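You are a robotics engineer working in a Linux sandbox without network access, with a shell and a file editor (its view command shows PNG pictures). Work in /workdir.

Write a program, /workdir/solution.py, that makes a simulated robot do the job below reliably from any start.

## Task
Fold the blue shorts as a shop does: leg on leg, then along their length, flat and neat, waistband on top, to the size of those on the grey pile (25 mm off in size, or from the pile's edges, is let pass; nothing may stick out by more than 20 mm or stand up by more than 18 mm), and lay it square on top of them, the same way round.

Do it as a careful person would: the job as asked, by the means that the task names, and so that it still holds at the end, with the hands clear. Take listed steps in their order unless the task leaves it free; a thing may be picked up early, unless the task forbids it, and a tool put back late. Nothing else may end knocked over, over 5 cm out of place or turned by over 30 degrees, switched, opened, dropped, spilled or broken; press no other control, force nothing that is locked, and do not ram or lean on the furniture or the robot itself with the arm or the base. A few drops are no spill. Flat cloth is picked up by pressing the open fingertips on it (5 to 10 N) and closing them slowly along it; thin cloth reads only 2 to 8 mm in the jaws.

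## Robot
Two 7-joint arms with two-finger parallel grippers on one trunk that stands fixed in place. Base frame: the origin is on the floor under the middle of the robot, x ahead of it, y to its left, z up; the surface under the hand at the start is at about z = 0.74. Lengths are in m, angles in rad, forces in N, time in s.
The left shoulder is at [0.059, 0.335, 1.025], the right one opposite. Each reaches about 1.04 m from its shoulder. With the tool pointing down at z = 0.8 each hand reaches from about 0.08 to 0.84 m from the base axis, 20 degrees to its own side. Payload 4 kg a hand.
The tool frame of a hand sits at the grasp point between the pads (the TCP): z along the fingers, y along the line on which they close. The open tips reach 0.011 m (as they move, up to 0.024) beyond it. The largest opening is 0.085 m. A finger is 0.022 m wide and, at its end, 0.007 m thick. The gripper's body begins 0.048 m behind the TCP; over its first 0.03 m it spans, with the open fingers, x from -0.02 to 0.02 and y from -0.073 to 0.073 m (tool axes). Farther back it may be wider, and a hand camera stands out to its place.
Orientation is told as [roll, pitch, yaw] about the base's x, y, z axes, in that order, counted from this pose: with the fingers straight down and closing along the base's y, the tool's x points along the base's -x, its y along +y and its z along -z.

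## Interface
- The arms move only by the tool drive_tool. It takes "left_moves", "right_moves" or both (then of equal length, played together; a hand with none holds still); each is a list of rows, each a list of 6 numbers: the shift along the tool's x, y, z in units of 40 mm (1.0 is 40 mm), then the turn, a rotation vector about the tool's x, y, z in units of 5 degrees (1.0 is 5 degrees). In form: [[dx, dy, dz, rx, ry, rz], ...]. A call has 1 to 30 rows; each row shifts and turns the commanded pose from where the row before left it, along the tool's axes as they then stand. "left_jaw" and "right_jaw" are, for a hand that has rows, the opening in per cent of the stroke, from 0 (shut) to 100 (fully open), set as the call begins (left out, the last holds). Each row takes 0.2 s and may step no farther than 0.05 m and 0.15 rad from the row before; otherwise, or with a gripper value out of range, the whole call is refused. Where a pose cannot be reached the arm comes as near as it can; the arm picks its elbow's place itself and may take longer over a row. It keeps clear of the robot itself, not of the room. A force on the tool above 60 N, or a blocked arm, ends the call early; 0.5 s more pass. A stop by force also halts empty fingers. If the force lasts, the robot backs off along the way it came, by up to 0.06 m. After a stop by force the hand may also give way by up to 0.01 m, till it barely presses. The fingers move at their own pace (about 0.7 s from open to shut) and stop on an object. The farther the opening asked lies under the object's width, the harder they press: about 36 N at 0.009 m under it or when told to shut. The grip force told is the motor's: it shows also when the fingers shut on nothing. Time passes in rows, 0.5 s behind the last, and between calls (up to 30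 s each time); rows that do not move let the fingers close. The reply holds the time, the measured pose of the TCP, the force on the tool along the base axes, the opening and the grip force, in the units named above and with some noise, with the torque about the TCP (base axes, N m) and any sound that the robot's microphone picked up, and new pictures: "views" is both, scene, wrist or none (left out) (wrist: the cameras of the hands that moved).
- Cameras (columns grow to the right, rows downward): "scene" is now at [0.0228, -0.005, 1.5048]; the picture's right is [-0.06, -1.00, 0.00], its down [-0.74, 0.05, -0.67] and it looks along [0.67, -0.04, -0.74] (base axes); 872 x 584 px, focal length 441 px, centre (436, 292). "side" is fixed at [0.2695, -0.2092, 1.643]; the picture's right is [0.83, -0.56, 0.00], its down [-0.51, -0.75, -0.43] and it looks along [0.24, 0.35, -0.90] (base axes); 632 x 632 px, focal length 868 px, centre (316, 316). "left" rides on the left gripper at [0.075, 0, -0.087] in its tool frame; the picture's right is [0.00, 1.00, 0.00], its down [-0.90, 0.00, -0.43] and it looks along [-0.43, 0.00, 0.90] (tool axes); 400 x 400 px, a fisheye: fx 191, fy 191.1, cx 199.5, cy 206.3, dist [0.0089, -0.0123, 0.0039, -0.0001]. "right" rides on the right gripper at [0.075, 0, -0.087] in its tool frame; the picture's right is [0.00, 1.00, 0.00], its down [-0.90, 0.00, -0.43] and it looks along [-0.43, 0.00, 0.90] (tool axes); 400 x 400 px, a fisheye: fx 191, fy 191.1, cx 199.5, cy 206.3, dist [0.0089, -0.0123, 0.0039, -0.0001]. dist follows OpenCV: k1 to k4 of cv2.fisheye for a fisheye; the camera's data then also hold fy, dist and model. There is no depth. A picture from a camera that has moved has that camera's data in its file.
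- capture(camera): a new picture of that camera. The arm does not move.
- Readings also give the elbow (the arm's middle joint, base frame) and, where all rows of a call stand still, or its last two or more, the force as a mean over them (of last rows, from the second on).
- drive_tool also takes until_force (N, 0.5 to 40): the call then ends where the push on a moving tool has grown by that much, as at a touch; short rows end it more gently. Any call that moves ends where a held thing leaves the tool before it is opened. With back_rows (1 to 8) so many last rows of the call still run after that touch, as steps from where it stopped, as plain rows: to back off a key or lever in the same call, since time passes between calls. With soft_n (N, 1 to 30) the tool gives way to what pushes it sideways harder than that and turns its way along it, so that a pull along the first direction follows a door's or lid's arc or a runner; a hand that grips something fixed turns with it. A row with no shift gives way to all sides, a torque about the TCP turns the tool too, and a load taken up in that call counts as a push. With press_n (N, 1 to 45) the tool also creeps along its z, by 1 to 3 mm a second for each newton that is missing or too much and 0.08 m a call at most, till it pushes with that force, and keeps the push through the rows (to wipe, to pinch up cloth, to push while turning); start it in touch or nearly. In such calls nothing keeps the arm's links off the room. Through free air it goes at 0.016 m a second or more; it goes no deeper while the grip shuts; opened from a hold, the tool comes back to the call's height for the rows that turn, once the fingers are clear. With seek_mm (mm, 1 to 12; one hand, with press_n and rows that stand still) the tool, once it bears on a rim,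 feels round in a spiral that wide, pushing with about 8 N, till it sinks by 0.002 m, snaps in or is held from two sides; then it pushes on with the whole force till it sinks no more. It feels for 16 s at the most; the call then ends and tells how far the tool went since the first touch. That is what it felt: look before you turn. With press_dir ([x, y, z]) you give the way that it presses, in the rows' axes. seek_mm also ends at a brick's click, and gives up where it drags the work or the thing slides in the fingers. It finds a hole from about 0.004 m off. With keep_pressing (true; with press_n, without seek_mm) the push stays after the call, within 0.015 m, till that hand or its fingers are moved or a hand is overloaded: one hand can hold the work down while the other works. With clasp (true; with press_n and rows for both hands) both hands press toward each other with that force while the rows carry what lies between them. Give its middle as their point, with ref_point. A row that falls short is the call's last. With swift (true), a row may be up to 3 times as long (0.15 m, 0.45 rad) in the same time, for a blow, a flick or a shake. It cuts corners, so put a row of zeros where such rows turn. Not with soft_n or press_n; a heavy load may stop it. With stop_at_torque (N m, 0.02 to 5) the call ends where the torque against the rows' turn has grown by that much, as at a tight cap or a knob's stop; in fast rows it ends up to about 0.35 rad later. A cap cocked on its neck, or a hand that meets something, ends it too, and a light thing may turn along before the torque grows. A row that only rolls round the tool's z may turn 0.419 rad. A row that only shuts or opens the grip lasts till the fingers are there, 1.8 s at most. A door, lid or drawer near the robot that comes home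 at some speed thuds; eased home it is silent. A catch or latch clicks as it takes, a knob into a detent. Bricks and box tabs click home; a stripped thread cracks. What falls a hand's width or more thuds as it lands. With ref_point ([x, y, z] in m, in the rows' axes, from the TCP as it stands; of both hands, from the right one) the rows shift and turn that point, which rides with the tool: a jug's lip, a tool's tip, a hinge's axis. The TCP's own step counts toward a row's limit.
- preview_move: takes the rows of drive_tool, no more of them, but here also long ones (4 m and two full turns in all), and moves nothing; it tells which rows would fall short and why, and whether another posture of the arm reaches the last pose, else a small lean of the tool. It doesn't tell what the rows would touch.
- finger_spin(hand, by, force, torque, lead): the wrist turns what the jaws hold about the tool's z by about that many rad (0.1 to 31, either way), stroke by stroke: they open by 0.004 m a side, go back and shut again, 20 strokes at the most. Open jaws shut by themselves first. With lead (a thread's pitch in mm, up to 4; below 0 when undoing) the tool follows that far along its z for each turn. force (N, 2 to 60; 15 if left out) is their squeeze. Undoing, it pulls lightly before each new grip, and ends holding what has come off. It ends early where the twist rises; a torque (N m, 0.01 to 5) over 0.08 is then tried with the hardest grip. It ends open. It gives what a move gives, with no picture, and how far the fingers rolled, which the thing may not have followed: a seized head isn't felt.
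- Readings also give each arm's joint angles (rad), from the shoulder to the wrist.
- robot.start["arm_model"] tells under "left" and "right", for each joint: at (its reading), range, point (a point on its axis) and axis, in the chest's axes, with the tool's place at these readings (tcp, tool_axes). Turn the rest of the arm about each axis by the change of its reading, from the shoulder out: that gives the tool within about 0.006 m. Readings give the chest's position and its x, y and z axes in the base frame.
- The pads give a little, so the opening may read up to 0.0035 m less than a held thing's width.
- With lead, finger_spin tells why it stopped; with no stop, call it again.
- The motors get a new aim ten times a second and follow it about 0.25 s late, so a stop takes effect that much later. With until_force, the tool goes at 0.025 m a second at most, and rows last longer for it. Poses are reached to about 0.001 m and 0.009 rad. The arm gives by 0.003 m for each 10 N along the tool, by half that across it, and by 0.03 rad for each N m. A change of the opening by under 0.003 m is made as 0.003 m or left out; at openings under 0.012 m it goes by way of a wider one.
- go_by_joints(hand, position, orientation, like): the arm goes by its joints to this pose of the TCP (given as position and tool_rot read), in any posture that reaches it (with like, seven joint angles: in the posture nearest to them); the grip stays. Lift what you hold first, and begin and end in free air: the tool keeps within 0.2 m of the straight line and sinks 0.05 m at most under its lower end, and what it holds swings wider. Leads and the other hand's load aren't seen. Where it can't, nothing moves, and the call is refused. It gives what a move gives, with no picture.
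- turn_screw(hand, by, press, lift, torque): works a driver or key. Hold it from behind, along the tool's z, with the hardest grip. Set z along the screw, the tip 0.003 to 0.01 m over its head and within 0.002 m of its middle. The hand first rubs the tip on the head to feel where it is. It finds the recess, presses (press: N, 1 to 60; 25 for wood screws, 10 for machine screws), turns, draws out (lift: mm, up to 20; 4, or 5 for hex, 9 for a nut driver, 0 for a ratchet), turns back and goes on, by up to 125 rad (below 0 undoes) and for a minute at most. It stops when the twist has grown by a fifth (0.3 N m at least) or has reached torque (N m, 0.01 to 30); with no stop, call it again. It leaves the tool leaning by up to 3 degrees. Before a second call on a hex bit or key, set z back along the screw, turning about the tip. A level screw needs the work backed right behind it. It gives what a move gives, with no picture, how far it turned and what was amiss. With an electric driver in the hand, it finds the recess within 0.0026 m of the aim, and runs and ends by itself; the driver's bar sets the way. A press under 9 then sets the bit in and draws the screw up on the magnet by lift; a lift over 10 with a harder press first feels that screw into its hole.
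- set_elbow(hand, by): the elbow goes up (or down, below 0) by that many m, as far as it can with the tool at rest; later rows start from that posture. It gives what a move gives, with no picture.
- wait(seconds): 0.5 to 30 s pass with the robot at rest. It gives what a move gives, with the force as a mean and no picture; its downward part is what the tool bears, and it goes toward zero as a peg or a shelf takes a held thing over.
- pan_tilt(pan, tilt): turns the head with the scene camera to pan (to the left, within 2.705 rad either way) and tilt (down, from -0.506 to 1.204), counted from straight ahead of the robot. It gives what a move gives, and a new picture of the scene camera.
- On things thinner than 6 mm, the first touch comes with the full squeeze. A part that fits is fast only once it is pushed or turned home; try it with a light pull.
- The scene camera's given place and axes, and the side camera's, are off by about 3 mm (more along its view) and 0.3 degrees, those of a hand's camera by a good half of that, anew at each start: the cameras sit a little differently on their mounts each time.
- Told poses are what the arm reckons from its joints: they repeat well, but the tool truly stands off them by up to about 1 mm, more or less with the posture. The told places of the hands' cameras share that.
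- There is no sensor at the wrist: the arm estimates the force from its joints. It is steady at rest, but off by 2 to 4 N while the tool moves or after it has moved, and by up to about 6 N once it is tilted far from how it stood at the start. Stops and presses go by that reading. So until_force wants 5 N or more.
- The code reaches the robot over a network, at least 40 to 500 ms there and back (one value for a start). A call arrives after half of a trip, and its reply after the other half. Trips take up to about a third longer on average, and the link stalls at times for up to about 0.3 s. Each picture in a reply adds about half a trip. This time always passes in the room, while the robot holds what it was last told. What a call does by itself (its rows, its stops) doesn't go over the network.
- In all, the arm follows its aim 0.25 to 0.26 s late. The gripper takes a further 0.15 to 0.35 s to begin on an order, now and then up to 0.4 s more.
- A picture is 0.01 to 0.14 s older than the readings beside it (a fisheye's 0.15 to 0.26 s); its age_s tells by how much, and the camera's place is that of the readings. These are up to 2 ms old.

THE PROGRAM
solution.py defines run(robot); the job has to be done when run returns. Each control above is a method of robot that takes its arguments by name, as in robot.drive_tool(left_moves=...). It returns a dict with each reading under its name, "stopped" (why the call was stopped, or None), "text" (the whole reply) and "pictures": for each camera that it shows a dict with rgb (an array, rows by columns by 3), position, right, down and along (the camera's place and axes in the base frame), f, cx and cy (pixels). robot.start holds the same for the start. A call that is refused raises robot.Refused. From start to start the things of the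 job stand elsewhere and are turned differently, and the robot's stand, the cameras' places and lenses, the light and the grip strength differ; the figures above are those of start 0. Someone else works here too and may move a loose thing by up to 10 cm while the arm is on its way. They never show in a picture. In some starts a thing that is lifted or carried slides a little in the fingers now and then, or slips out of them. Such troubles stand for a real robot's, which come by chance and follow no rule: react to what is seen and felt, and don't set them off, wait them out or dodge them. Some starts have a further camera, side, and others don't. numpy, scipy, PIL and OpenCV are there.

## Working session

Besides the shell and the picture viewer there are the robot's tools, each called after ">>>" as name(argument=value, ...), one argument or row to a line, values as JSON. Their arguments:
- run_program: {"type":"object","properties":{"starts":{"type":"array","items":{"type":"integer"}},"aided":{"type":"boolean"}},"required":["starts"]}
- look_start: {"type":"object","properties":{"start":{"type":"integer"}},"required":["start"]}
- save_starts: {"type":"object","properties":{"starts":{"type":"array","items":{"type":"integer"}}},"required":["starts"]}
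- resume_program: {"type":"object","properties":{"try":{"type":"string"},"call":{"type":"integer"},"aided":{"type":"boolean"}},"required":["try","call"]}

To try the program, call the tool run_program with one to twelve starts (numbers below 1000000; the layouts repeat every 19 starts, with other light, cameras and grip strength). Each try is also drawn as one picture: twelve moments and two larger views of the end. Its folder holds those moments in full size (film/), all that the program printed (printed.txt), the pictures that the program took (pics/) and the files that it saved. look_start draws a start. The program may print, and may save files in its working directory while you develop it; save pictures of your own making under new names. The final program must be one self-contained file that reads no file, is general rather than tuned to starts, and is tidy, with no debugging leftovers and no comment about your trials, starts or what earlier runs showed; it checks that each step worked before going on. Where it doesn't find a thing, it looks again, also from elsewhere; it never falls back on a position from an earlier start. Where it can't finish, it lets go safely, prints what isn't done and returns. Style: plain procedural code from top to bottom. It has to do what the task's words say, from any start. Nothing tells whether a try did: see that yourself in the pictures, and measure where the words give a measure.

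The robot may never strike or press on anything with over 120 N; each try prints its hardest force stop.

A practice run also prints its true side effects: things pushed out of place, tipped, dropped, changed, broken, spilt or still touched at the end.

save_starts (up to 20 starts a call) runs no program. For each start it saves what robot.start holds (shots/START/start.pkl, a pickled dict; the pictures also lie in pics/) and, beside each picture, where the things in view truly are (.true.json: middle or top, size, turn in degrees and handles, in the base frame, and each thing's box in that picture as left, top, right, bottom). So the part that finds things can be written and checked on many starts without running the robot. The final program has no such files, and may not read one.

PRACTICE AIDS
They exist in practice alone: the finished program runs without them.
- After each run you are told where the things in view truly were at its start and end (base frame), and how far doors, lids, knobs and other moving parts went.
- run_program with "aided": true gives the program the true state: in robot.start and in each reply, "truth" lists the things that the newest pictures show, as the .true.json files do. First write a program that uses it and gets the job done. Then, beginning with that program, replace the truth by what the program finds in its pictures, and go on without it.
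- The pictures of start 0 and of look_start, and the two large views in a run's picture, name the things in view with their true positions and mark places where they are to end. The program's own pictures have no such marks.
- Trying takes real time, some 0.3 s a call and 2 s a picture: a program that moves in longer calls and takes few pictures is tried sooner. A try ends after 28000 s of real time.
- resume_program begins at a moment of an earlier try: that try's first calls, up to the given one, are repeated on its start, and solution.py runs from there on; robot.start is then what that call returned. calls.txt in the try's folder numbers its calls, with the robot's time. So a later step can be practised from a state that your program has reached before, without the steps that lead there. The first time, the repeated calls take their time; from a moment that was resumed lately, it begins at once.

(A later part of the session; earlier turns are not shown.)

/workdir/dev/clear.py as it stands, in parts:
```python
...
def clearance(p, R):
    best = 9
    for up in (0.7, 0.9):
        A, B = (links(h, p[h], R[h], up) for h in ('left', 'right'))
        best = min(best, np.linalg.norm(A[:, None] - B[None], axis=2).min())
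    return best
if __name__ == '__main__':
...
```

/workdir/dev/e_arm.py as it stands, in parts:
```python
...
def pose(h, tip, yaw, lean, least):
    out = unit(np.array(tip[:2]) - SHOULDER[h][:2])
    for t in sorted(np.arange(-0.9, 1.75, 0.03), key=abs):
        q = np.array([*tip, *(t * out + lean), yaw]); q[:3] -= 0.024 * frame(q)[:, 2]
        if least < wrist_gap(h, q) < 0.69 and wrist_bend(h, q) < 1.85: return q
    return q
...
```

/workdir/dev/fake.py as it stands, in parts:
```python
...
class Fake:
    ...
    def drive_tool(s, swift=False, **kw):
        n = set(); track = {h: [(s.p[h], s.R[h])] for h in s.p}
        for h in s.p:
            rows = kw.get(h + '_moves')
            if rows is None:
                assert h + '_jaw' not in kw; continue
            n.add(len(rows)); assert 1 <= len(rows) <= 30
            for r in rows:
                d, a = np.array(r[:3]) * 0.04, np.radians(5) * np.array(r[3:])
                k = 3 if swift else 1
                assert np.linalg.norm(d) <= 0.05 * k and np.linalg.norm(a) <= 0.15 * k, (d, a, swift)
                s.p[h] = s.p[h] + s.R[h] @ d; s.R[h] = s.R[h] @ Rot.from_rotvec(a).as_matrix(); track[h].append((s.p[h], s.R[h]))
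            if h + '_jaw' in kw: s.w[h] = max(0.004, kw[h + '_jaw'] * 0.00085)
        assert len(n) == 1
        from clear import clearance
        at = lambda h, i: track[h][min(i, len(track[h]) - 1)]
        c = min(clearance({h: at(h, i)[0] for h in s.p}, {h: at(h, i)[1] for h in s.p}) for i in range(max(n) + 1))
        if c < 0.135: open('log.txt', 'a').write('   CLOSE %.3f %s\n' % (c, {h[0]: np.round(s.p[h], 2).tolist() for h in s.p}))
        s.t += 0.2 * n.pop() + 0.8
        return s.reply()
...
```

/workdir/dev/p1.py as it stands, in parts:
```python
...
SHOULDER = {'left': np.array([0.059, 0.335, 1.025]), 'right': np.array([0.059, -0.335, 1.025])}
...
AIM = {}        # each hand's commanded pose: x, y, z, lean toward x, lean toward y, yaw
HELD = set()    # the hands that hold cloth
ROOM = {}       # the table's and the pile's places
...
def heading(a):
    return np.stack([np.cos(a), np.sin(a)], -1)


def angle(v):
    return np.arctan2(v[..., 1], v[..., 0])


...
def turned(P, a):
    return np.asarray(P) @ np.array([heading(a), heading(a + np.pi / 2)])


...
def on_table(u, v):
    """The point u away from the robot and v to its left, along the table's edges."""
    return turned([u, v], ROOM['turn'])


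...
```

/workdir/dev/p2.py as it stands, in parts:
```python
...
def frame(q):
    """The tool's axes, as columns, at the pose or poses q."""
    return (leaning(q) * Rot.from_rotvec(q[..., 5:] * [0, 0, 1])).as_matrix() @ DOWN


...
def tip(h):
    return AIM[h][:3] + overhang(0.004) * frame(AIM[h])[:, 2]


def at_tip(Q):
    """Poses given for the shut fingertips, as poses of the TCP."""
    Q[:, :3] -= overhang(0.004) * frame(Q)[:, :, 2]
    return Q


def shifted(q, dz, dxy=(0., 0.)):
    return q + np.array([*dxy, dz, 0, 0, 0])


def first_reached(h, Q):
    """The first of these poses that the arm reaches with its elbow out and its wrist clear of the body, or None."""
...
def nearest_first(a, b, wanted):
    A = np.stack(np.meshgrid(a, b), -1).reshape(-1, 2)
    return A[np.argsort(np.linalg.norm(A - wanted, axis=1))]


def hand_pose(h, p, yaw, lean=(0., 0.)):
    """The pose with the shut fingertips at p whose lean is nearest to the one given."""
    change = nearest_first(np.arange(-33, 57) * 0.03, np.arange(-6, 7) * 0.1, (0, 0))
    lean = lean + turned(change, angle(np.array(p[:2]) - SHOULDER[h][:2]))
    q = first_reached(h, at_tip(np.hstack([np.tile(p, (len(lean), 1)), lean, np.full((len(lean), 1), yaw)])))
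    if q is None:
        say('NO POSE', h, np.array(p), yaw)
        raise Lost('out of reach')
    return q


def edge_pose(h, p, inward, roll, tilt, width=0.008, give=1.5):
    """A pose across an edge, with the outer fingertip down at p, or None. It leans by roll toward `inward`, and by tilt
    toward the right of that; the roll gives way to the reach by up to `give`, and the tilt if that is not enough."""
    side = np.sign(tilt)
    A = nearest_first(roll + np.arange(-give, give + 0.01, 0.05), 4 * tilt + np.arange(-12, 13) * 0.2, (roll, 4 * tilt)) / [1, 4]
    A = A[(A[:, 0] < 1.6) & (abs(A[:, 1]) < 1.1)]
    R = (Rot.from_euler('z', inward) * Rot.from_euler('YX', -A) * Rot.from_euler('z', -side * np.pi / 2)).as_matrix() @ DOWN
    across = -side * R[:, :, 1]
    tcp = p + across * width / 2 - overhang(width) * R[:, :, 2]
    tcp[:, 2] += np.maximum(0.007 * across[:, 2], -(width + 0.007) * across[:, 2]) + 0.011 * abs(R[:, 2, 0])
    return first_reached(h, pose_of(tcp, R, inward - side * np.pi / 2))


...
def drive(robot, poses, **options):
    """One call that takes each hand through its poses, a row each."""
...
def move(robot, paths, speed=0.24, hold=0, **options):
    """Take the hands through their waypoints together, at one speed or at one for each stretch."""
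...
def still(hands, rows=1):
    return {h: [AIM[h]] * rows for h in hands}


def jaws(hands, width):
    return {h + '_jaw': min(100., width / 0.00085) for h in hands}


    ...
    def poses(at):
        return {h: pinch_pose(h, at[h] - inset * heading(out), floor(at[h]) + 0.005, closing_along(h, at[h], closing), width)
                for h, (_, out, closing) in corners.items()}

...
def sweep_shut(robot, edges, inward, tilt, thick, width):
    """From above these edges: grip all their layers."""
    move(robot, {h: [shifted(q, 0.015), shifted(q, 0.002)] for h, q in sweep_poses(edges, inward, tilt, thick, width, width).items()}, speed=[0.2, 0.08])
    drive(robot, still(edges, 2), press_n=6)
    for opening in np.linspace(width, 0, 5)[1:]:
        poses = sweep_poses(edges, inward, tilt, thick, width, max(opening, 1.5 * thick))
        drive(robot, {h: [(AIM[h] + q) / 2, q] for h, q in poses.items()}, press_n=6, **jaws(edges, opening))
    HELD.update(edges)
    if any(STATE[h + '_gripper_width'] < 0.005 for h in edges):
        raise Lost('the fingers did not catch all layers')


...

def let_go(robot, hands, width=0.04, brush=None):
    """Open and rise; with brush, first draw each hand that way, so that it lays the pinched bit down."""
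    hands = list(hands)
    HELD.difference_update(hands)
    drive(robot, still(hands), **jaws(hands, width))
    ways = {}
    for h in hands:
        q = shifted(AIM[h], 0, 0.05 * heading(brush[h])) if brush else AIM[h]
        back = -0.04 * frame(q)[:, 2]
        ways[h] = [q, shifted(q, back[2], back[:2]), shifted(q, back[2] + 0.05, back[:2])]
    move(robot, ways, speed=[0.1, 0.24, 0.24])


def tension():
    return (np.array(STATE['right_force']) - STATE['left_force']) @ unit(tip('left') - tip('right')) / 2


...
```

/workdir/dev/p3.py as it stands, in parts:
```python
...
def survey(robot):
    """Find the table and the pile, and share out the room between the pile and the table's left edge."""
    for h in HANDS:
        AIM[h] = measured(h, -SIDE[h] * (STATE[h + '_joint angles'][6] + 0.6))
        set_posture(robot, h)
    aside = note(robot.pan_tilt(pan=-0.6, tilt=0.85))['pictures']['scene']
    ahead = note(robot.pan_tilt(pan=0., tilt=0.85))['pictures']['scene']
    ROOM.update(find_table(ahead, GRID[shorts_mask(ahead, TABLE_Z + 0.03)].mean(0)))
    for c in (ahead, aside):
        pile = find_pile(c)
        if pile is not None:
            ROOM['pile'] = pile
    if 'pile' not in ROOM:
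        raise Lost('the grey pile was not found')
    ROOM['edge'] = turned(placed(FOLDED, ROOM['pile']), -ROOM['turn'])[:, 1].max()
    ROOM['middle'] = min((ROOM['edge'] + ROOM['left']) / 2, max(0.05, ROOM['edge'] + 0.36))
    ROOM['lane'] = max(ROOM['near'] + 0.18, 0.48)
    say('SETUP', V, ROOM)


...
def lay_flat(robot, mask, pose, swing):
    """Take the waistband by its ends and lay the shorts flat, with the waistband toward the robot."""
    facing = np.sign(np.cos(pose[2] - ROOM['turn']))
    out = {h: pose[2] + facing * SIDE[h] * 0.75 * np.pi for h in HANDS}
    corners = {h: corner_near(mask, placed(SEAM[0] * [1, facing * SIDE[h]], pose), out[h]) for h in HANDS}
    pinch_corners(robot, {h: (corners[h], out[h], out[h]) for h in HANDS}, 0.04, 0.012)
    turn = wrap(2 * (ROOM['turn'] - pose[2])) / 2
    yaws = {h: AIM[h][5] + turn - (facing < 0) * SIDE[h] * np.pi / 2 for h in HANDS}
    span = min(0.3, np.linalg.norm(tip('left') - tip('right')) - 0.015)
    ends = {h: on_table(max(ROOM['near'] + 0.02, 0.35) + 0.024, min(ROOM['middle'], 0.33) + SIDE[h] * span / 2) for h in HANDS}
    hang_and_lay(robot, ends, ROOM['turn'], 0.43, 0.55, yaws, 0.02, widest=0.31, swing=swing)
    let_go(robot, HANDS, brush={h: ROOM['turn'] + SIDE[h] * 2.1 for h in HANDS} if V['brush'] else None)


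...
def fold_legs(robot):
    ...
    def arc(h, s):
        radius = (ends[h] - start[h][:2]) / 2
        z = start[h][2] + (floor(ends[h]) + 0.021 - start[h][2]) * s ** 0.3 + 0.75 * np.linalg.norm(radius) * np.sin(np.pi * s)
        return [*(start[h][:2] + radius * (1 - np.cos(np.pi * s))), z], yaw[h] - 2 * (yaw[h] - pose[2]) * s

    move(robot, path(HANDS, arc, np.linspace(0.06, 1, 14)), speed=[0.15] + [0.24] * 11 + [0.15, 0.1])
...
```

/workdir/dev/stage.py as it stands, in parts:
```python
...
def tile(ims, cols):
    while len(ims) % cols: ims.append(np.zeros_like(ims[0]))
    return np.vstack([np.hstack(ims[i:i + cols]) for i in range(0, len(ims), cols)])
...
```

```bash
cd /workdir; (cat dev/dbg.py dev/p1.py dev/p2.py dev/p3.py dev/dry.py; echo "FLOOR = 0.") > solution.py; time python3 dev/t_dry.py 0 1 3 4 5 6 7 8 9 10 11 12 13 14 15 16 17 18 2>&1 | cut -c1-150 | head -220
```

```text
0 t=134 calls 74
       CLOSE 0.126 {'l': [0.39, 0.05, 0.77], 'r': [0.39, -0.09, 0.77]}
    [52| 91.0|   4] drawn 0.0
       CLOSE 0.126 {'l': [0.85, 0.05, 0.79], 'r': [0.85, -0.1, 0.79]}
    [65|115.1|   5] GOAL 0 0.19
1 t=135 calls 74
       CLOSE 0.119 {'l': [0.39, 0.04, 0.77], 'r': [0.39, -0.11, 0.77]}
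    [52| 90.8|   5] drawn 0.0
       CLOSE 0.119 {'l': [0.85, 0.04, 0.79], 'r': [0.86, -0.12, 0.79]}
    [65|115.3|   7] GOAL 0 0.19
       CLOSE 0.113 {'l': [0.38, -0.46, 0.89], 'r': [0.46, -0.72, 0.89]}
       CLOSE 0.115 {'l': [0.38, 0.57, 1.08], 'r': [0.38, -0.57, 1.08]}
3 t=191 calls 122
    [40| 70.3|   5] NO POSE left [0.767, -0.392, 0.81] 0.574
    [40| 70.3|   5] LOST fold_legs Lost('out of reach')
    [48| 81.4|   5] NO POSE left [0.767, -0.392, 0.81] 0.574
    [48| 81.4|   5] LOST fold_legs Lost('out of reach')
    [56| 92.5|   5] NO POSE left [0.767, -0.392, 0.81] 0.574
    [56| 92.5|   5] LOST fold_legs Lost('out of reach')
    [76|124.0|   8] NO POSE left [0.767, -0.392, 0.81] 0.574
    [76|124.0|   8] LOST fold_legs Lost('out of reach')
    [84|135.1|   8] NO POSE left [0.767, -0.392, 0.81] 0.574
    [84|135.1|   8] LOST fold_legs Lost('out of reach')
    [92|146.2|   9] NO POSE left [0.767, -0.392, 0.81] 0.574
    [92|146.2|   9] LOST fold_legs Lost('out of reach')
    [112|177.7|  11] NO POSE left [0.767, -0.392, 0.81] 0.574
    [112|177.7|  11] LOST fold_legs Lost('out of reach')
    [120|188.8|  11] NO POSE left [0.767, -0.392, 0.81] 0.574
    [120|188.8|  11] LOST fold_legs Lost('out of reach')
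4 t=134 calls 74
       CLOSE 0.119 {'l': [0.39, 0.04, 0.77], 'r': [0.39, -0.11, 0.77]}
    [52| 91.2|   5] drawn 0.0
       CLOSE 0.119 {'l': [0.85, 0.04, 0.79], 'r': [0.86, -0.12, 0.79]}
    [65|115.7|   7] GOAL 0 0.19
5 t=137 calls 74
    [52| 91.6|   5] drawn 0.0
    [65|116.5|   7] GOAL 0 0.175
       CLOSE 0.120 {'l': [0.39, -0.43, 0.88], 'r': [0.42, -0.7, 0.89]}
       CLOSE 0.120 {'l': [0.38, 0.57, 1.08], 'r': [0.38, -0.57, 1.08]}
6 t=134 calls 74
    [52| 91.0|   5] drawn 0.0
    [65|115.7|   7] GOAL 0 0.19
7 t=134 calls 74
       CLOSE 0.119 {'l': [0.39, 0.04, 0.77], 'r': [0.39, -0.11, 0.77]}
    [52| 90.4|   5] drawn 0.0
       CLOSE 0.119 {'l': [0.85, 0.04, 0.79], 'r': [0.86, -0.12, 0.79]}
    [65|114.9|   6] GOAL 0 0.19
8 t=134 calls 74
       CLOSE 0.118 {'l': [0.77, 0.42, 0.85], 'r': [0.36, 0.3, 0.85]}
       CLOSE 0.118 {'l': [0.77, 0.42, 0.77], 'r': [0.36, 0.3, 0.77]}
       CLOSE 0.126 {'l': [0.77, 0.42, 0.77], 'r': [0.36, 0.3, 0.77]}
       CLOSE 0.126 {'l': [0.77, 0.42, 0.77], 'r': [0.36, 0.3, 0.77]}
       CLOSE 0.121 {'l': [0.75, -0.16, 0.78], 'r': [0.37, -0.02, 0.79]}
       CLOSE 0.121 {'l': [0.39, 0.11, 0.77], 'r': [0.39, -0.03, 0.77]}
    [52| 91.0|   5] drawn 0.0
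       CLOSE 0.121 {'l': [0.86, 0.12, 0.79], 'r': [0.85, -0.04, 0.79]}
    [65|115.1|   6] GOAL 0 0.19
9 t=137 calls 74
       CLOSE 0.114 {'l': [0.76, 0.63, 0.85], 'r': [0.35, 0.5, 0.85]}
       CLOSE 0.114 {'l': [0.76, 0.63, 0.77], 'r': [0.35, 0.5, 0.77]}
       CLOSE 0.130 {'l': [0.76, 0.63, 0.77], 'r': [0.35, 0.5, 0.77]}
       CLOSE 0.130 {'l': [0.76, 0.63, 0.77], 'r': [0.35, 0.5, 0.77]}
       CLOSE 0.072 {'l': [0.76, 0.05, 0.78], 'r': [0.37, 0.18, 0.79]}
       CLOSE 0.089 {'l': [0.76, 0.05, 0.78], 'r': [0.37, 0.18, 0.79]}
       CLOSE 0.064 {'l': [0.78, 0.01, 0.87], 'r': [0.33, 0.14, 0.88]}
       CLOSE 0.064 {'l': [0.38, 0.57, 1.08], 'r': [0.38, -0.57, 1.08]}
    [52| 93.4|   5] drawn 0.0
    [65|117.5|   6] GOAL 0 0.19
10 t=196 calls 122
    [40| 71.5|   4] NO POSE left [0.914, -0.26, 0.857] 0.477
    [40| 71.5|   4] LOST fold_legs Lost('out of reach')
    [48| 83.2|   5] NO POSE left [0.914, -0.26, 0.857] 0.477
    [48| 83.2|   5] LOST fold_legs Lost('out of reach')
    [56| 94.9|   5] NO POSE left [0.914, -0.26, 0.857] 0.477
    [56| 94.9|   5] LOST fold_legs Lost('out of reach')
    [76|126.6|   7] NO POSE left [0.914, -0.26, 0.857] 0.477
    [76|126.6|   7] LOST fold_legs Lost('out of reach')
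    [84|138.3|   8] NO POSE left [0.914, -0.26, 0.857] 0.477
    [84|138.3|   8] LOST fold_legs Lost('out of reach')
    [92|150.0|   8] NO POSE left [0.914, -0.26, 0.857] 0.477
    [92|150.0|   8] LOST fold_legs Lost('out of reach')
    [112|181.7|  10] NO POSE left [0.914, -0.26, 0.857] 0.477
    [112|181.7|  10] LOST fold_legs Lost('out of reach')
    [120|193.4|  10] NO POSE left [0.914, -0.26, 0.857] 0.477
    [120|193.4|  10] LOST fold_legs Lost('out of reach')
11 t=159 calls 87
    [52| 92.2|   3] drawn 0.0
    [65|117.1|   5] GOAL 0.13 0.17
12 t=193 calls 122
    [40| 71.1|   4] NO POSE left [0.82, -0.313, 0.761] 0.671
    [40| 71.1|   4] LOST fold_legs Lost('out of reach')
    [48| 82.6|   5] NO POSE left [0.82, -0.313, 0.761] 0.671
    [48| 82.6|   5] LOST fold_legs Lost('out of reach')
    [56| 94.1|   5] NO POSE left [0.82, -0.313, 0.761] 0.671
    [56| 94.1|   5] LOST fold_legs Lost('out of reach')
    [76|125.4|   8] NO POSE left [0.82, -0.313, 0.761] 0.671
    [76|125.4|   8] LOST fold_legs Lost('out of reach')
    [84|136.9|   8] NO POSE left [0.82, -0.313, 0.761] 0.671
    [84|136.9|   8] LOST fold_legs Lost('out of reach')
    [92|148.4|   9] NO POSE left [0.82, -0.313, 0.761] 0.671
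    [92|148.4|   9] LOST fold_legs Lost('out of reach')
    [112|179.7|  10] NO POSE left [0.82, -0.313, 0.761] 0.671
    [112|179.7|  10] LOST fold_legs Lost('out of reach')
    [120|191.2|  11] NO POSE left [0.82, -0.313, 0.761] 0.671
    [120|191.2|  11] LOST fold_legs Lost('out of reach')
13 t=137 calls 74
       CLOSE 0.120 {'l': [0.76, 0.63, 0.85], 'r': [0.36, 0.49, 0.85]}
       CLOSE 0.120 {'l': [0.76, 0.63, 0.77], 'r': [0.36, 0.5, 0.77]}
       CLOSE 0.132 {'l': [0.76, 0.63, 0.77], 'r': [0.36, 0.5, 0.77]}
       CLOSE 0.132 {'l': [0.76, 0.63, 0.77], 'r': [0.36, 0.5, 0.77]}
       CLOSE 0.079 {'l': [0.76, 0.04, 0.82], 'r': [0.37, 0.17, 0.79]}
       CLOSE 0.103 {'l': [0.76, 0.04, 0.82], 'r': [0.37, 0.17, 0.79]}
       CLOSE 0.078 {'l': [0.75, 0.04, 0.91], 'r': [0.37, 0.17, 0.88]}
       CLOSE 0.078 {'l': [0.38, 0.57, 1.08], 'r': [0.38, -0.57, 1.08]}
    [52| 93.8|   5] drawn 0.0
    [65|118.1|   7] GOAL 0 0.19
14 t=136 calls 74
       CLOSE 0.132 {'l': [0.84, -0.2, 0.78], 'r': [0.46, -0.07, 0.79]}
       CLOSE 0.132 {'l': [0.84, -0.2, 0.78], 'r': [0.46, -0.07, 0.79]}
       CLOSE 0.132 {'l': [0.84, -0.22, 0.85], 'r': [0.42, -0.11, 0.88]}
    [52| 92.0|   5] drawn 0.0
    [65|116.7|   6] GOAL 0 0.19
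15 t=135 calls 74
       CLOSE 0.119 {'l': [0.39, 0.04, 0.77], 'r': [0.39, -0.1, 0.77]}
    [52| 90.4|   5] drawn 0.0
       CLOSE 0.119 {'l': [0.85, 0.04, 0.79], 'r': [0.86, -0.11, 0.79]}
    [65|114.7|   6] GOAL 0 0.19
       CLOSE 0.107 {'l': [0.42, -0.44, 0.88], 'r': [0.52, -0.68, 0.89]}
       CLOSE 0.107 {'l': [0.38, 0.57, 1.08], 'r': [0.38, -0.57, 1.08]}
16 CRASH ^^^^^^^^^^^^^^^^^^^^^^^^^^^^^^^^^^^^^^^^^^^^^^^^^^^^^^^^^^^^^^^^^
  File "/workdir/solution.py", line 944, in drive
    r = _drive(robot, {h: [lift(q) for q in qs] for h, qs in poses.items()}, **options)
  File "/workdir/solution.py", line 384, in drive
    reply = note(robot.drive_tool(**rows, **options))
                 ~~~~~~~~~~~~~~~~^^^^^^^^^^^^^^^^^^^
  File "/workdir/dev/fake.py", line 30, in drive_tool
    assert np.linalg.norm(d) <= 0.05 * k and np.linalg.norm(a) <= 0.15 * k, (d, a, swift)
           ^^^^^^^^^^^^^^^^^^^^^^^^^^^^^^^^^^^^^^^^^^^^^^^^^^^^^^^^^^^^^^^
AssertionError: (array([-0.00309544,  0.00107409, -0.00027584]), array([-0.02803956,  0.15041028, -0.02593585]), False)

17 t=138 calls 74
       CLOSE 0.120 {'l': [0.76, 0.63, 0.85], 'r': [0.36, 0.49, 0.85]}
       CLOSE 0.120 {'l': [0.76, 0.63, 0.77], 'r': [0.36, 0.5, 0.77]}
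       CLOSE 0.132 {'l': [0.76, 0.63, 0.77], 'r': [0.36, 0.5, 0.77]}
       CLOSE 0.132 {'l': [0.76, 0.63, 0.77], 'r': [0.36, 0.5, 0.77]}
       CLOSE 0.072 {'l': [0.76, 0.04, 0.78], 'r': [0.37, 0.17, 0.79]}
       CLOSE 0.086 {'l': [0.76, 0.04, 0.78], 'r': [0.37, 0.17, 0.79]}
       CLOSE 0.070 {'l': [0.75, 0.04, 0.87], 'r': [0.37, 0.17, 0.88]}
       CLOSE 0.070 {'l': [0.38, 0.57, 1.08], 'r': [0.38, -0.57, 1.08]}
    [52| 94.0|   5] drawn 0.0
    [65|118.3|   5] GOAL 0 0.19
18 t=135 calls 74
    [52| 91.2|   3] drawn 0.0
    [65|115.7|   3] GOAL 0 0.19
real	0m25.541s
user	0m47.672s
sys	0m1.734s
```

```bash
cd /workdir; python3 - <<'E'
import re
s=open('dev/clear.py').read()
s=s.replace("""        best = min(best, np.linalg.norm(A[:, None] - B[None], axis=2).min())
    return best""","""        D = np.linalg.norm(A[:, None] - B[None], axis=2); i, j = np.unravel_index(D.argmin(), D.shape)
        name = lambda i: ['upper', 'fore', 'hand', 'cam'][i // 12] + str(i % 12)
        best = min(best, (D.min(), 'L' + name(i), 'R' + name(j), np.round(R['left'][:, 2], 2).tolist(), np.round(R['right'][:, 2], 2).tolist()))
    return best""").replace("best = 9","best = (9,)")
open('dev/clear.py','w').write(s)
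s=open('dev/fake.py').read()
s=s.replace("""if c < 0.135: open('log.txt', 'a').write('   CLOSE %.3f %s\\n' % (c, {h[0]: np.round(s.p[h], 2).tolist() for h in s.p}))""","""if c[0] < 0.135: open('log.txt', 'a').write('   CLOSE %.3f %s %s\\n' % (c[0], {h[0]: np.round(s.p[h], 2).tolist() for h in s.p}, c[1:]))""")
open('dev/fake.py','w').write(s)
E
python3 dev/t_dry.py 1 9 15 | cut -c1-200; grep -n "CLOSE\|collid" -r runs/01[0-6]*/log.txt | head -3; grep -h "clear\|blocked" runs/01[0-3]*/log.txt | cut -c1-200 | sort | uniq -c | sort -rn | head -20
```

```text
1 t=135 calls 74
       CLOSE 0.119 {'l': [0.39, 0.04, 0.77], 'r': [0.39, -0.11, 0.77]} ('Lcam0', 'Rcam0', [0.21, -0.52, -0.83], [0.23, 0.3, -0.93])
    [52| 90.8|   2] drawn 0.0
       CLOSE 0.119 {'l': [0.85, 0.04, 0.79], 'r': [0.86, -0.12, 0.79]} ('Lcam0', 'Rcam0', [0.21, -0.52, -0.83], [0.23, 0.3, -0.93])
    [65|115.3|   3] GOAL 0 0.19
       CLOSE 0.113 {'l': [0.38, -0.46, 0.89], 'r': [0.46, -0.72, 0.89]} ('Lfore11', 'Rupper0', [0.68, -0.41, -0.61], [0.55, 0.35, -0.76])
       CLOSE 0.115 {'l': [0.38, 0.57, 1.08], 'r': [0.38, -0.57, 1.08]} ('Lfore11', 'Rupper1', [0.68, -0.41, -0.61], [0.55, 0.35, -0.76])
9 t=137 calls 74
       CLOSE 0.114 {'l': [0.76, 0.63, 0.85], 'r': [0.35, 0.5, 0.85]} ('Lupper4', 'Rhand2', [0.39, -0.31, -0.87], [0.36, 0.52, -0.78])
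       CLOSE 0.114 {'l': [0.76, 0.63, 0.77], 'r': [0.35, 0.5, 0.77]} ('Lupper4', 'Rhand2', [0.39, -0.31, -0.87], [0.36, 0.52, -0.78])
       CLOSE 0.130 {'l': [0.76, 0.63, 0.77], 'r': [0.35, 0.5, 0.77]} ('Lupper3', 'Rfore11', [0.42, -0.33, -0.85], [0.36, 0.52, -0.78])
       CLOSE 0.130 {'l': [0.76, 0.63, 0.77], 'r': [0.35, 0.5, 0.77]} ('Lupper3', 'Rfore11', [0.42, -0.33, -0.85], [0.36, 0.52, -0.78])
       CLOSE 0.072 {'l': [0.76, 0.05, 0.78], 'r': [0.37, 0.18, 0.79]} ('Lupper9', 'Rfore11', [0.2, -0.05, -0.98], [0.0, 0.0, -1.0])
       CLOSE 0.089 {'l': [0.76, 0.05, 0.78], 'r': [0.37, 0.18, 0.79]} ('Lupper9', 'Rfore11', [0.19, -0.08, -0.98], [0.0, 0.0, -1.0])
       CLOSE 0.064 {'l': [0.78, 0.01, 0.87], 'r': [0.33, 0.14, 0.88]} ('Lupper9', 'Rhand4', [0.19, -0.08, -0.98], [0.0, 0.0, -1.0])
       CLOSE 0.064 {'l': [0.38, 0.57, 1.08], 'r': [0.38, -0.57, 1.08]} ('Lupper9', 'Rhand4', [0.19, -0.08, -0.98], [0.0, 0.0, -1.0])
    [52| 93.4|   2] drawn 0.0
    [65|117.5|   3] GOAL 0 0.19
15 t=135 calls 74
       CLOSE 0.119 {'l': [0.39, 0.04, 0.77], 'r': [0.39, -0.1, 0.77]} ('Lcam0', 'Rcam0', [0.21, -0.52, -0.83], [0.23, 0.3, -0.93])
    [52| 90.4|   3] drawn 0.0
       CLOSE 0.119 {'l': [0.85, 0.04, 0.79], 'r': [0.86, -0.11, 0.79]} ('Lcam0', 'Rcam0', [0.21, -0.52, -0.83], [0.23, 0.3, -0.93])
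    [65|114.7|   3] GOAL 0 0.19
       CLOSE 0.107 {'l': [0.42, -0.44, 0.88], 'r': [0.52, -0.68, 0.89]} ('Lfore11', 'Rupper1', [0.79, -0.31, -0.53], [0.55, 0.41, -0.72])
       CLOSE 0.107 {'l': [0.38, 0.57, 1.08], 'r': [0.38, -0.57, 1.08]} ('Lfore11', 'Rupper1', [0.79, -0.31, -0.53], [0.55, 0.41, -0.72])
```

```bash
cd /workdir; python3 - <<'E'
s=open('dev/p2.py').read()
s=s.replace("""        drive(robot, {h: [(AIM[h] + q) / 2, q] for h, q in poses.items()}, press_n=6, **jaws(edges, opening))""",
"""        drive(robot, {h: list(np.linspace(AIM[h], q, 4)[1:]) for h, q in poses.items()}, press_n=6, **jaws(edges, opening))""")
old=s[s.index("def let_go("):s.index("def tension")]
new='''def let_go(robot, hands, width=0.04, brush=None):
    """Open and rise; with brush, first draw each hand that way, so that it lays the pinched bit down."""
    hands = list(hands)
    HELD.difference_update(hands)
    drive(robot, still(hands), **jaws(hands, width))
    ways = {}
    for h in hands:
        slide = np.array([*heading(brush[h]), 0]) * 0.05 if brush else np.zeros(3)
        back = -0.04 * frame(AIM[h])[:, 2]
        ways[h] = [hand_pose(h, tip(h) + d, AIM[h][5], AIM[h][3:5]) for d in (slide, slide + back, slide + back + [0, 0, 0.05])]
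        ways[h] = [shifted(AIM[h], 0.04 * i) if q is None else q for i, q in enumerate(ways[h])]
    move(robot, ways, speed=[0.1, 0.24, 0.24])


'''
s=s.replace(old,new)
old=s[s.index("def hand_pose("):s.index("def edge_pose")]
new='''def hand_pose(h, p, yaw, lean=(0., 0.)):
    """The pose with the shut fingertips at p whose lean is nearest to the one given, or None."""
    change = nearest_first(np.arange(-33, 57) * 0.03, np.arange(-6, 7) * 0.1, (0, 0))
    lean = lean + turned(change, angle(np.array(p[:2]) - SHOULDER[h][:2]))
    return first_reached(h, at_tip(np.hstack([np.tile(p, (len(lean), 1)), lean, np.full((len(lean), 1), yaw)])))


'''
s=s.replace(old,new)
open('dev/p2.py','w').write(s)
s=open('dev/p3.py').read()
s=s.replace("""    ROOM['middle'] = min((ROOM['edge'] + ROOM['left']) / 2, max(0.05, ROOM['edge'] + 0.36))
""","""    ROOM['waist'] = max(ROOM['near'] + 0.02, 0.385)
    ROOM['middle'] = min(max(ROOM['edge'] + 0.36, 0.09 + 0.8 * (ROOM['waist'] - 0.385)), max(ROOM['left'] - 0.32, (ROOM['edge'] + ROOM['left']) / 2))
""")
s=s.replace("on_table(max(ROOM['near'] + 0.02, 0.35) + 0.024, min","on_table(ROOM['waist'] + 0.024, min")
s=s.replace("""        return [*(start[h][:2] + radius * (1 - np.cos(np.pi * s))), z], yaw[h] - 2 * (yaw[h] - pose[2]) * s
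""","""        lean = (h == 'right') * (AIM[h][3:5] * (1 - s) + 0.6 * s * heading(pose[2] + np.pi / 2))
        return [*(start[h][:2] + radius * (1 - np.cos(np.pi * s))), z], yaw[h] - 2 * (yaw[h] - pose[2]) * s, lean
""")
open('dev/p3.py','w').write(s)
E
(cat dev/dbg.py dev/p1.py dev/p2.py dev/p3.py dev/dry.py; echo "FLOOR = 0.") > solution.py; time python3 dev/t_dry.py 0 1 3 4 5 6 7 8 9 10 11 12 13 14 15 16 17 18 2>&1 | cut -c1-190 | head -220
```

```text
0 t=137 calls 74
    [52| 92.6|   6] drawn 0.0
       CLOSE 0.133 {'l': [0.92, 0.09, 0.87], 'r': [0.92, -0.11, 0.87]} ('Lcam0', 'Rcam0', [0.58, -0.44, -0.68], [0.56, 0.47, -0.68])
    [65|118.1|   7] GOAL 0 0.19
1 t=138 calls 74
    [52| 92.4|   2] drawn 0.0
    [65|117.9|   3] GOAL 0 0.19
3 t=164 calls 88
    [52| 91.8|   6] drawn 0.0
       CLOSE 0.134 {'l': [0.91, 0.04, 0.87], 'r': [0.92, -0.15, 0.87]} ('Lcam0', 'Rcam0', [0.61, -0.49, -0.63], [0.55, 0.43, -0.71])
    [65|117.9|   8] GOAL 0.22 0.17
4 t=137 calls 74
    [52| 92.8|   5] drawn 0.0
    [65|118.3|   6] GOAL 0 0.19
5 t=140 calls 74
    [52| 93.6|   6] drawn 0.0
       CLOSE 0.134 {'l': [0.92, 0.07, 0.87], 'r': [0.92, -0.12, 0.87]} ('Lcam0', 'Rcam0', [0.61, -0.48, -0.63], [0.59, 0.43, -0.68])
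    [65|119.5|   7] GOAL 0 0.175
6 t=137 calls 74
    [52| 92.4|   6] drawn 0.0
    [65|118.1|   7] GOAL 0 0.19
7 t=136 calls 74
    [52| 91.6|   5] drawn 0.0
    [65|117.1|   7] GOAL 0 0.19
8 t=137 calls 74
    [52| 92.4|   6] drawn 0.0
    [65|117.5|   7] GOAL 0 0.19
9 t=138 calls 74
       CLOSE 0.117 {'l': [0.79, 0.63, 0.85], 'r': [0.38, 0.5, 0.85]} ('Lupper4', 'Rhand1', [0.51, -0.32, -0.8], [0.46, 0.51, -0.72])
       CLOSE 0.117 {'l': [0.79, 0.64, 0.77], 'r': [0.38, 0.5, 0.77]} ('Lupper4', 'Rhand1', [0.51, -0.32, -0.8], [0.46, 0.51, -0.72])
       CLOSE 0.135 {'l': [0.79, 0.64, 0.77], 'r': [0.38, 0.5, 0.77]} ('Lupper3', 'Rfore11', [0.53, -0.33, -0.78], [0.46, 0.51, -0.72])
       CLOSE 0.135 {'l': [0.79, 0.64, 0.77], 'r': [0.38, 0.5, 0.77]} ('Lupper3', 'Rfore11', [0.53, -0.33, -0.78], [0.46, 0.51, -0.72])
       CLOSE 0.109 {'l': [0.79, 0.05, 0.78], 'r': [0.41, 0.16, 0.78]} ('Lupper4', 'Rfore11', [0.3, 0.12, -0.95], [0.43, 0.52, -0.74])
    [52| 93.6|   5] drawn 0.0
    [65|119.1|   6] GOAL 0 0.19
10 t=164 calls 87
    [52| 94.6|   5] drawn 0.02
       CLOSE 0.133 {'l': [0.97, 0.11, 0.79], 'r': [0.97, -0.04, 0.79]} ('Lcam0', 'Rcam0', [0.71, -0.48, -0.51], [0.76, 0.44, -0.49])
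       CLOSE 0.133 {'l': [0.97, 0.11, 0.79], 'r': [0.97, -0.04, 0.79]} ('Lcam0', 'Rcam0', [0.71, -0.48, -0.51], [0.76, 0.44, -0.49])
       CLOSE 0.133 {'l': [0.99, 0.13, 0.86], 'r': [0.99, -0.06, 0.85]} ('Lcam0', 'Rcam0', [0.71, -0.48, -0.51], [0.76, 0.44, -0.49])
    [65|120.1|   7] GOAL 0.16 0.17
11 t=162 calls 87
    [52| 93.2|   5] drawn 0.0
       CLOSE 0.131 {'l': [0.93, 0.11, 0.87], 'r': [0.93, -0.08, 0.87]} ('Lcam0', 'Rcam0', [0.64, -0.46, -0.61], [0.67, 0.43, -0.61])
    [65|118.9|   7] GOAL 0.13 0.17
12 t=161 calls 87
    [52| 92.6|   5] drawn 0.0
    [65|118.5|   6] GOAL 0.17 0.17
13 t=139 calls 74
       CLOSE 0.122 {'l': [0.8, 0.63, 0.85], 'r': [0.39, 0.49, 0.85]} ('Lupper4', 'Rhand1', [0.53, -0.34, -0.78], [0.47, 0.51, -0.72])
       CLOSE 0.122 {'l': [0.8, 0.63, 0.77], 'r': [0.39, 0.49, 0.77]} ('Lupper4', 'Rhand1', [0.53, -0.34, -0.78], [0.47, 0.51, -0.72])
       CLOSE 0.110 {'l': [0.79, 0.04, 0.78], 'r': [0.41, 0.16, 0.78]} ('Lupper4', 'Rfore11', [0.31, 0.11, -0.94], [0.44, 0.51, -0.74])
    [52| 94.4|   6] drawn 0.0
    [65|119.9|   8] GOAL 0 0.19
14 t=140 calls 74
    [52| 94.0|   5] drawn 0.0
       CLOSE 0.113 {'l': [0.96, 0.14, 0.86], 'r': [0.96, -0.05, 0.86]} ('Lcam0', 'Rcam0', [0.77, -0.42, -0.48], [0.83, 0.36, -0.42])
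    [65|120.1|   7] GOAL 0 0.19
15 t=138 calls 74
    [52| 92.0|   6] drawn 0.0
    [65|117.3|   7] GOAL 0 0.19
16 t=159 calls 87
    [52| 92.0|   6] drawn 0.0
    [65|117.3|   7] GOAL 0.09 0.17
17 t=140 calls 74
       CLOSE 0.122 {'l': [0.8, 0.63, 0.85], 'r': [0.39, 0.49, 0.85]} ('Lupper4', 'Rhand1', [0.53, -0.34, -0.78], [0.47, 0.51, -0.72])
       CLOSE 0.122 {'l': [0.8, 0.63, 0.77], 'r': [0.39, 0.49, 0.77]} ('Lupper4', 'Rhand1', [0.53, -0.34, -0.78], [0.47, 0.51, -0.72])
       CLOSE 0.110 {'l': [0.79, 0.04, 0.78], 'r': [0.41, 0.16, 0.78]} ('Lupper4', 'Rfore11', [0.31, 0.11, -0.94], [0.44, 0.51, -0.74])
    [52| 94.4|   4] drawn 0.0
    [65|119.9|   6] GOAL 0 0.19
18 t=137 calls 74
    [52| 92.4|   5] drawn 0.0
       CLOSE 0.134 {'l': [0.92, 0.11, 0.87], 'r': [0.92, -0.08, 0.87]} ('Lcam0', 'Rcam0', [0.59, -0.43, -0.68], [0.6, 0.49, -0.64])
    [65|117.9|   6] GOAL 0 0.19
real	0m26.455s
user	0m50.037s
sys	0m1.796s
```

```bash
cd /workdir; (cat dev/dbg.py dev/p1.py dev/p2.py dev/p3.py dev/dry.py; echo "FLOOR = 0.862") > solution.py
```

```text
(no output)
```

>>> run_program(
  starts=[9,13,17,14,10,3,11,12,16,1,15,8],
  aided=true,
)

```text
start 9: the program ran to its end; ended at 192 s after 76 calls; force stops 0; side effects: none; picture: runs/017_start9/film.png
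truly, at the start (base frame, m): blue shorts middle [0.575, 0.184, 0.769], its own corners (two of the hem, then the upper outer ends) [[0.542, 0.274, 0.748], [0.476, 0.177, 0.741], [0.629, 0.13, 0.742], [0.597, 0.281, 0.745]], the middle of its top edge [0.684, 0.22, 0.742], 20% lying open; folded grey shorts middle [0.588, -0.185, 0.764], turned -79.0 degrees; folded grey shorts middle [0.585, -0.191, 0.748], turned -82.0 degrees
truly, at the end (base frame, m): blue shorts middle [0.575, 0.184, 0.769], its own corners (two of the hem, then the upper outer ends) [[0.542, 0.274, 0.748], [0.476, 0.177, 0.741], [0.629, 0.13, 0.742], [0.597, 0.281, 0.745]], the middle of its top edge [0.684, 0.22, 0.742], 20% lying open

start 13: the program ran to its end; ended at 173 s after 75 calls; force stops 0; side effects: none; picture: runs/017_start13/film.png
truly, at the start (base frame, m): blue shorts middle [0.589, 0.291, 0.769], its own corners (two of the hem, then the upper outer ends) [[0.551, 0.378, 0.748], [0.491, 0.278, 0.741], [0.646, 0.24, 0.742], [0.605, 0.389, 0.745]], the middle of its top edge [0.696, 0.334, 0.742], 20% lying open; folded grey shorts middle [0.643, -0.095, 0.764], turned -84.0 degrees; folded grey shorts middle [0.638, -0.106, 0.748], turned -87.0 degrees
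truly, at the end (base frame, m): blue shorts middle [0.589, 0.291, 0.769], its own corners (two of the hem, then the upper outer ends) [[0.551, 0.378, 0.748], [0.491, 0.278, 0.741], [0.646, 0.24, 0.742], [0.605, 0.389, 0.745]], the middle of its top edge [0.696, 0.334, 0.742], 20% lying open

start 17: the program ran to its end; ended at 164 s after 76 calls; force stops 0; side effects: none; picture: runs/017_start17/film.png
truly, at the start (base frame, m): blue shorts middle [0.494, 0.295, 0.769], its own corners (two of the hem, then the upper outer ends) [[0.444, 0.376, 0.748], [0.398, 0.268, 0.741], [0.558, 0.252, 0.742], [0.497, 0.394, 0.745]], the middle of its top edge [0.594, 0.351, 0.742], 20% lying open; folded grey shorts middle [0.475, -0.107, 0.764], turned -112.0 degrees; folded grey shorts middle [0.477, -0.103, 0.748], turned -115.0 degrees
truly, at the end (base frame, m): blue shorts middle [0.494, 0.295, 0.769], its own corners (two of the hem, then the upper outer ends) [[0.444, 0.376, 0.748], [0.398, 0.268, 0.741], [0.558, 0.252, 0.742], [0.497, 0.394, 0.745]], the middle of its top edge [0.594, 0.351, 0.742], 20% lying open

start 14: the program ran to its end; ended at 175 s after 74 calls; force stops 0; side effects: none; picture: runs/017_start14/film.png
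truly, at the start (base frame, m): blue shorts middle [0.608, -0.139, 0.769], its own corners (two of the hem, then the upper outer ends) [[0.55, -0.063, 0.748], [0.516, -0.176, 0.741], [0.676, -0.174, 0.742], [0.6, -0.04, 0.745]], the middle of its top edge [0.702, -0.071, 0.742], 20% lying open; folded grey shorts middle [0.689, -0.47, 0.764], turned -66.0 degrees; folded grey shorts middle [0.677, -0.468, 0.748], turned -68.0 degrees
truly, at the end (base frame, m): blue shorts middle [0.608, -0.139, 0.769], its own corners (two of the hem, then the upper outer ends) [[0.55, -0.063, 0.748], [0.516, -0.176, 0.741], [0.676, -0.174, 0.742], [0.6, -0.04, 0.745]], the middle of its top edge [0.702, -0.071, 0.742], 20% lying open

start 10: the program ran to its end; ended at 204 s after 88 calls; force stops 0; side effects: none; picture: runs/017_start10/film.png
truly, at the start (base frame, m): blue shorts middle [0.677, -0.214, 0.769], its own corners (two of the hem, then the upper outer ends) [[0.609, -0.148, 0.748], [0.591, -0.264, 0.741], [0.75, -0.239, 0.742], [0.655, -0.118, 0.745]], the middle of its top edge [0.76, -0.134, 0.742], 20% lying open
truly, at the end (base frame, m): blue shorts middle [0.677, -0.214, 0.769], its own corners (two of the hem, then the upper outer ends) [[0.609, -0.148, 0.748], [0.591, -0.264, 0.741], [0.75, -0.239, 0.742], [0.655, -0.118, 0.745]], the middle of its top edge [0.76, -0.134, 0.742], 20% lying open

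start 3: the program ran to its end; ended at 213 s after 88 calls; force stops 0; side effects: none; picture: runs/017_start3/film.png
truly, at the start (base frame, m): blue shorts middle [0.528, -0.225, 0.769], its own corners (two of the hem, then the upper outer ends) [[0.457, -0.162, 0.748], [0.444, -0.278, 0.741], [0.602, -0.248, 0.742], [0.502, -0.13, 0.745]], the middle of its top edge [0.608, -0.142, 0.742], 20% lying open
truly, at the end (base frame, m): blue shorts middle [0.528, -0.225, 0.769], its own corners (two of the hem, then the upper outer ends) [[0.457, -0.162, 0.748], [0.444, -0.278, 0.741], [0.602, -0.248, 0.742], [0.502, -0.13, 0.745]], the middle of its top edge [0.608, -0.142, 0.742], 20% lying open; folded grey shorts middle [0.586, -0.747, 0.764], turned -105.0 degrees; folded grey shorts middle [0.584, -0.747, 0.748], turned -107.0 degrees

start 11: the program ran to its end; ended at 266 s after 133 calls; force stops 0; side effects: none; picture: runs/017_start11/film.png
truly, at the start (base frame, m): blue shorts middle [0.554, -0.176, 0.769], its own corners (two of the hem, then the upper outer ends) [[0.484, -0.112, 0.748], [0.47, -0.229, 0.741], [0.628, -0.199, 0.742], [0.529, -0.081, 0.745]], the middle of its top edge [0.634, -0.093, 0.742], 20% lying open
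truly, at the end (base frame, m): blue shorts middle [0.554, -0.176, 0.769], its own corners (two of the hem, then the upper outer ends) [[0.484, -0.112, 0.748], [0.47, -0.229, 0.741], [0.628, -0.199, 0.742], [0.529, -0.081, 0.745]], the middle of its top edge [0.634, -0.093, 0.742], 20% lying open

start 12: the program ran to its end; ended at 182 s after 87 calls; force stops 0; side effects: none; picture: runs/017_start12/film.png
truly, at the start (base frame, m): blue shorts middle [0.649, -0.239, 0.769], its own corners (two of the hem, then the upper outer ends) [[0.574, -0.181, 0.748], [0.569, -0.298, 0.741], [0.724, -0.257, 0.742], [0.617, -0.146, 0.745]], the middle of its top edge [0.723, -0.151, 0.742], 20% lying open
truly, at the end (base frame, m): blue shorts middle [0.649, -0.239, 0.769], its own corners (two of the hem, then the upper outer ends) [[0.574, -0.181, 0.748], [0.569, -0.298, 0.741], [0.724, -0.257, 0.742], [0.617, -0.146, 0.745]], the middle of its top edge [0.723, -0.151, 0.742], 20% lying open; folded grey shorts middle [0.638, -0.619, 0.764], turned -107.0 degrees; folded grey shorts middle [0.637, -0.618, 0.748], turned -110.0 degrees

start 16: the program ran to its end; ended at 194 s after 88 calls; force stops 0; side effects: none; picture: runs/017_start16/film.png
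truly, at the start (base frame, m): blue shorts middle [0.608, -0.16, 0.769], its own corners (two of the hem, then the upper outer ends) [[0.578, -0.069, 0.748], [0.509, -0.164, 0.741], [0.661, -0.216, 0.742], [0.633, -0.064, 0.745]], the middle of its top edge [0.719, -0.127, 0.742], 20% lying open; folded grey shorts middle [0.646, -0.542, 0.764], turned -101.0 degrees; folded grey shorts middle [0.641, -0.544, 0.748], turned -104.0 degrees
truly, at the end (base frame, m): blue shorts middle [0.608, -0.16, 0.769], its own corners (two of the hem, then the upper outer ends) [[0.578, -0.069, 0.748], [0.509, -0.164, 0.741], [0.661, -0.216, 0.742], [0.633, -0.064, 0.745]], the middle of its top edge [0.719, -0.127, 0.742], 20% lying open; folded grey shorts middle [0.646, -0.542, 0.764], turned -101.0 degrees; folded grey shorts middle [0.641, -0.544, 0.748], turned -104.0 degrees

start 1: the program ran to its end; ended at 185 s after 75 calls; force stops 0; side effects: none; picture: runs/017_start1/film.png
truly, at the start (base frame, m): blue shorts middle [0.49, -0.052, 0.769], its own corners (two of the hem, then the upper outer ends) [[0.419, 0.011, 0.748], [0.407, -0.106, 0.741], [0.564, -0.074, 0.742], [0.463, 0.043, 0.745]], the middle of its top edge [0.569, 0.032, 0.742], 20% lying open; folded grey shorts middle [0.601, -0.548, 0.764], turned -71.0 degrees; folded grey shorts middle [0.593, -0.55, 0.748], turned -73.0 degrees
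truly, at the end (base frame, m): blue shorts middle [0.49, -0.052, 0.769], its own corners (two of the hem, then the upper outer ends) [[0.419, 0.011, 0.748], [0.407, -0.106, 0.741], [0.564, -0.074, 0.742], [0.463, 0.043, 0.745]], the middle of its top edge [0.569, 0.032, 0.742], 20% lying open; folded grey shorts middle [0.601, -0.548, 0.764], turned -71.0 degrees; folded grey shorts middle [0.593, -0.55, 0.748], turned -73.0 degrees

start 15: the program ran to its end; ended at 152 s after 74 calls; force stops 0; side effects: none; picture: runs/017_start15/film.png
truly, at the start (base frame, m): blue shorts middle [0.52, -0.005, 0.769], its own corners (two of the hem, then the upper outer ends) [[0.476, 0.079, 0.748], [0.423, -0.026, 0.741], [0.581, -0.052, 0.742], [0.529, 0.093, 0.745]], the middle of its top edge [0.624, 0.045, 0.742], 20% lying open; folded grey shorts middle [0.646, -0.5, 0.764], turned -66.0 degrees; folded grey shorts middle [0.635, -0.498, 0.748], turned -68.0 degrees
truly, at the end (base frame, m): blue shorts middle [0.52, -0.005, 0.769], its own corners (two of the hem, then the upper outer ends) [[0.476, 0.079, 0.748], [0.423, -0.026, 0.741], [0.581, -0.052, 0.742], [0.529, 0.093, 0.745]], the middle of its top edge [0.624, 0.045, 0.742], 20% lying open; folded grey shorts middle [0.646, -0.5, 0.764], turned -66.0 degrees; folded grey shorts middle [0.635, -0.498, 0.748], turned -68.0 degrees

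start 8: the program ran to its end; ended at 207 s after 75 calls; force stops 0; side effects: none; picture: runs/017_start8/film.png
truly, at the start (base frame, m): blue shorts middle [0.532, 0.148, 0.769], its own corners (two of the hem, then the upper outer ends) [[0.48, 0.227, 0.748], [0.437, 0.118, 0.741], [0.597, 0.107, 0.742], [0.531, 0.246, 0.745]], the middle of its top edge [0.63, 0.208, 0.742], 20% lying open
truly, at the end (base frame, m): blue shorts middle [0.532, 0.148, 0.769], its own corners (two of the hem, then the upper outer ends) [[0.48, 0.227, 0.748], [0.437, 0.118, 0.741], [0.597, 0.107, 0.742], [0.531, 0.246, 0.745]], the middle of its top edge [0.63, 0.208, 0.742], 20% lying open; folded grey shorts middle [0.564, -0.405, 0.764], turned -100.0 degrees; folded grey shorts middle [0.559, -0.407, 0.748], turned -103.0 degrees
```

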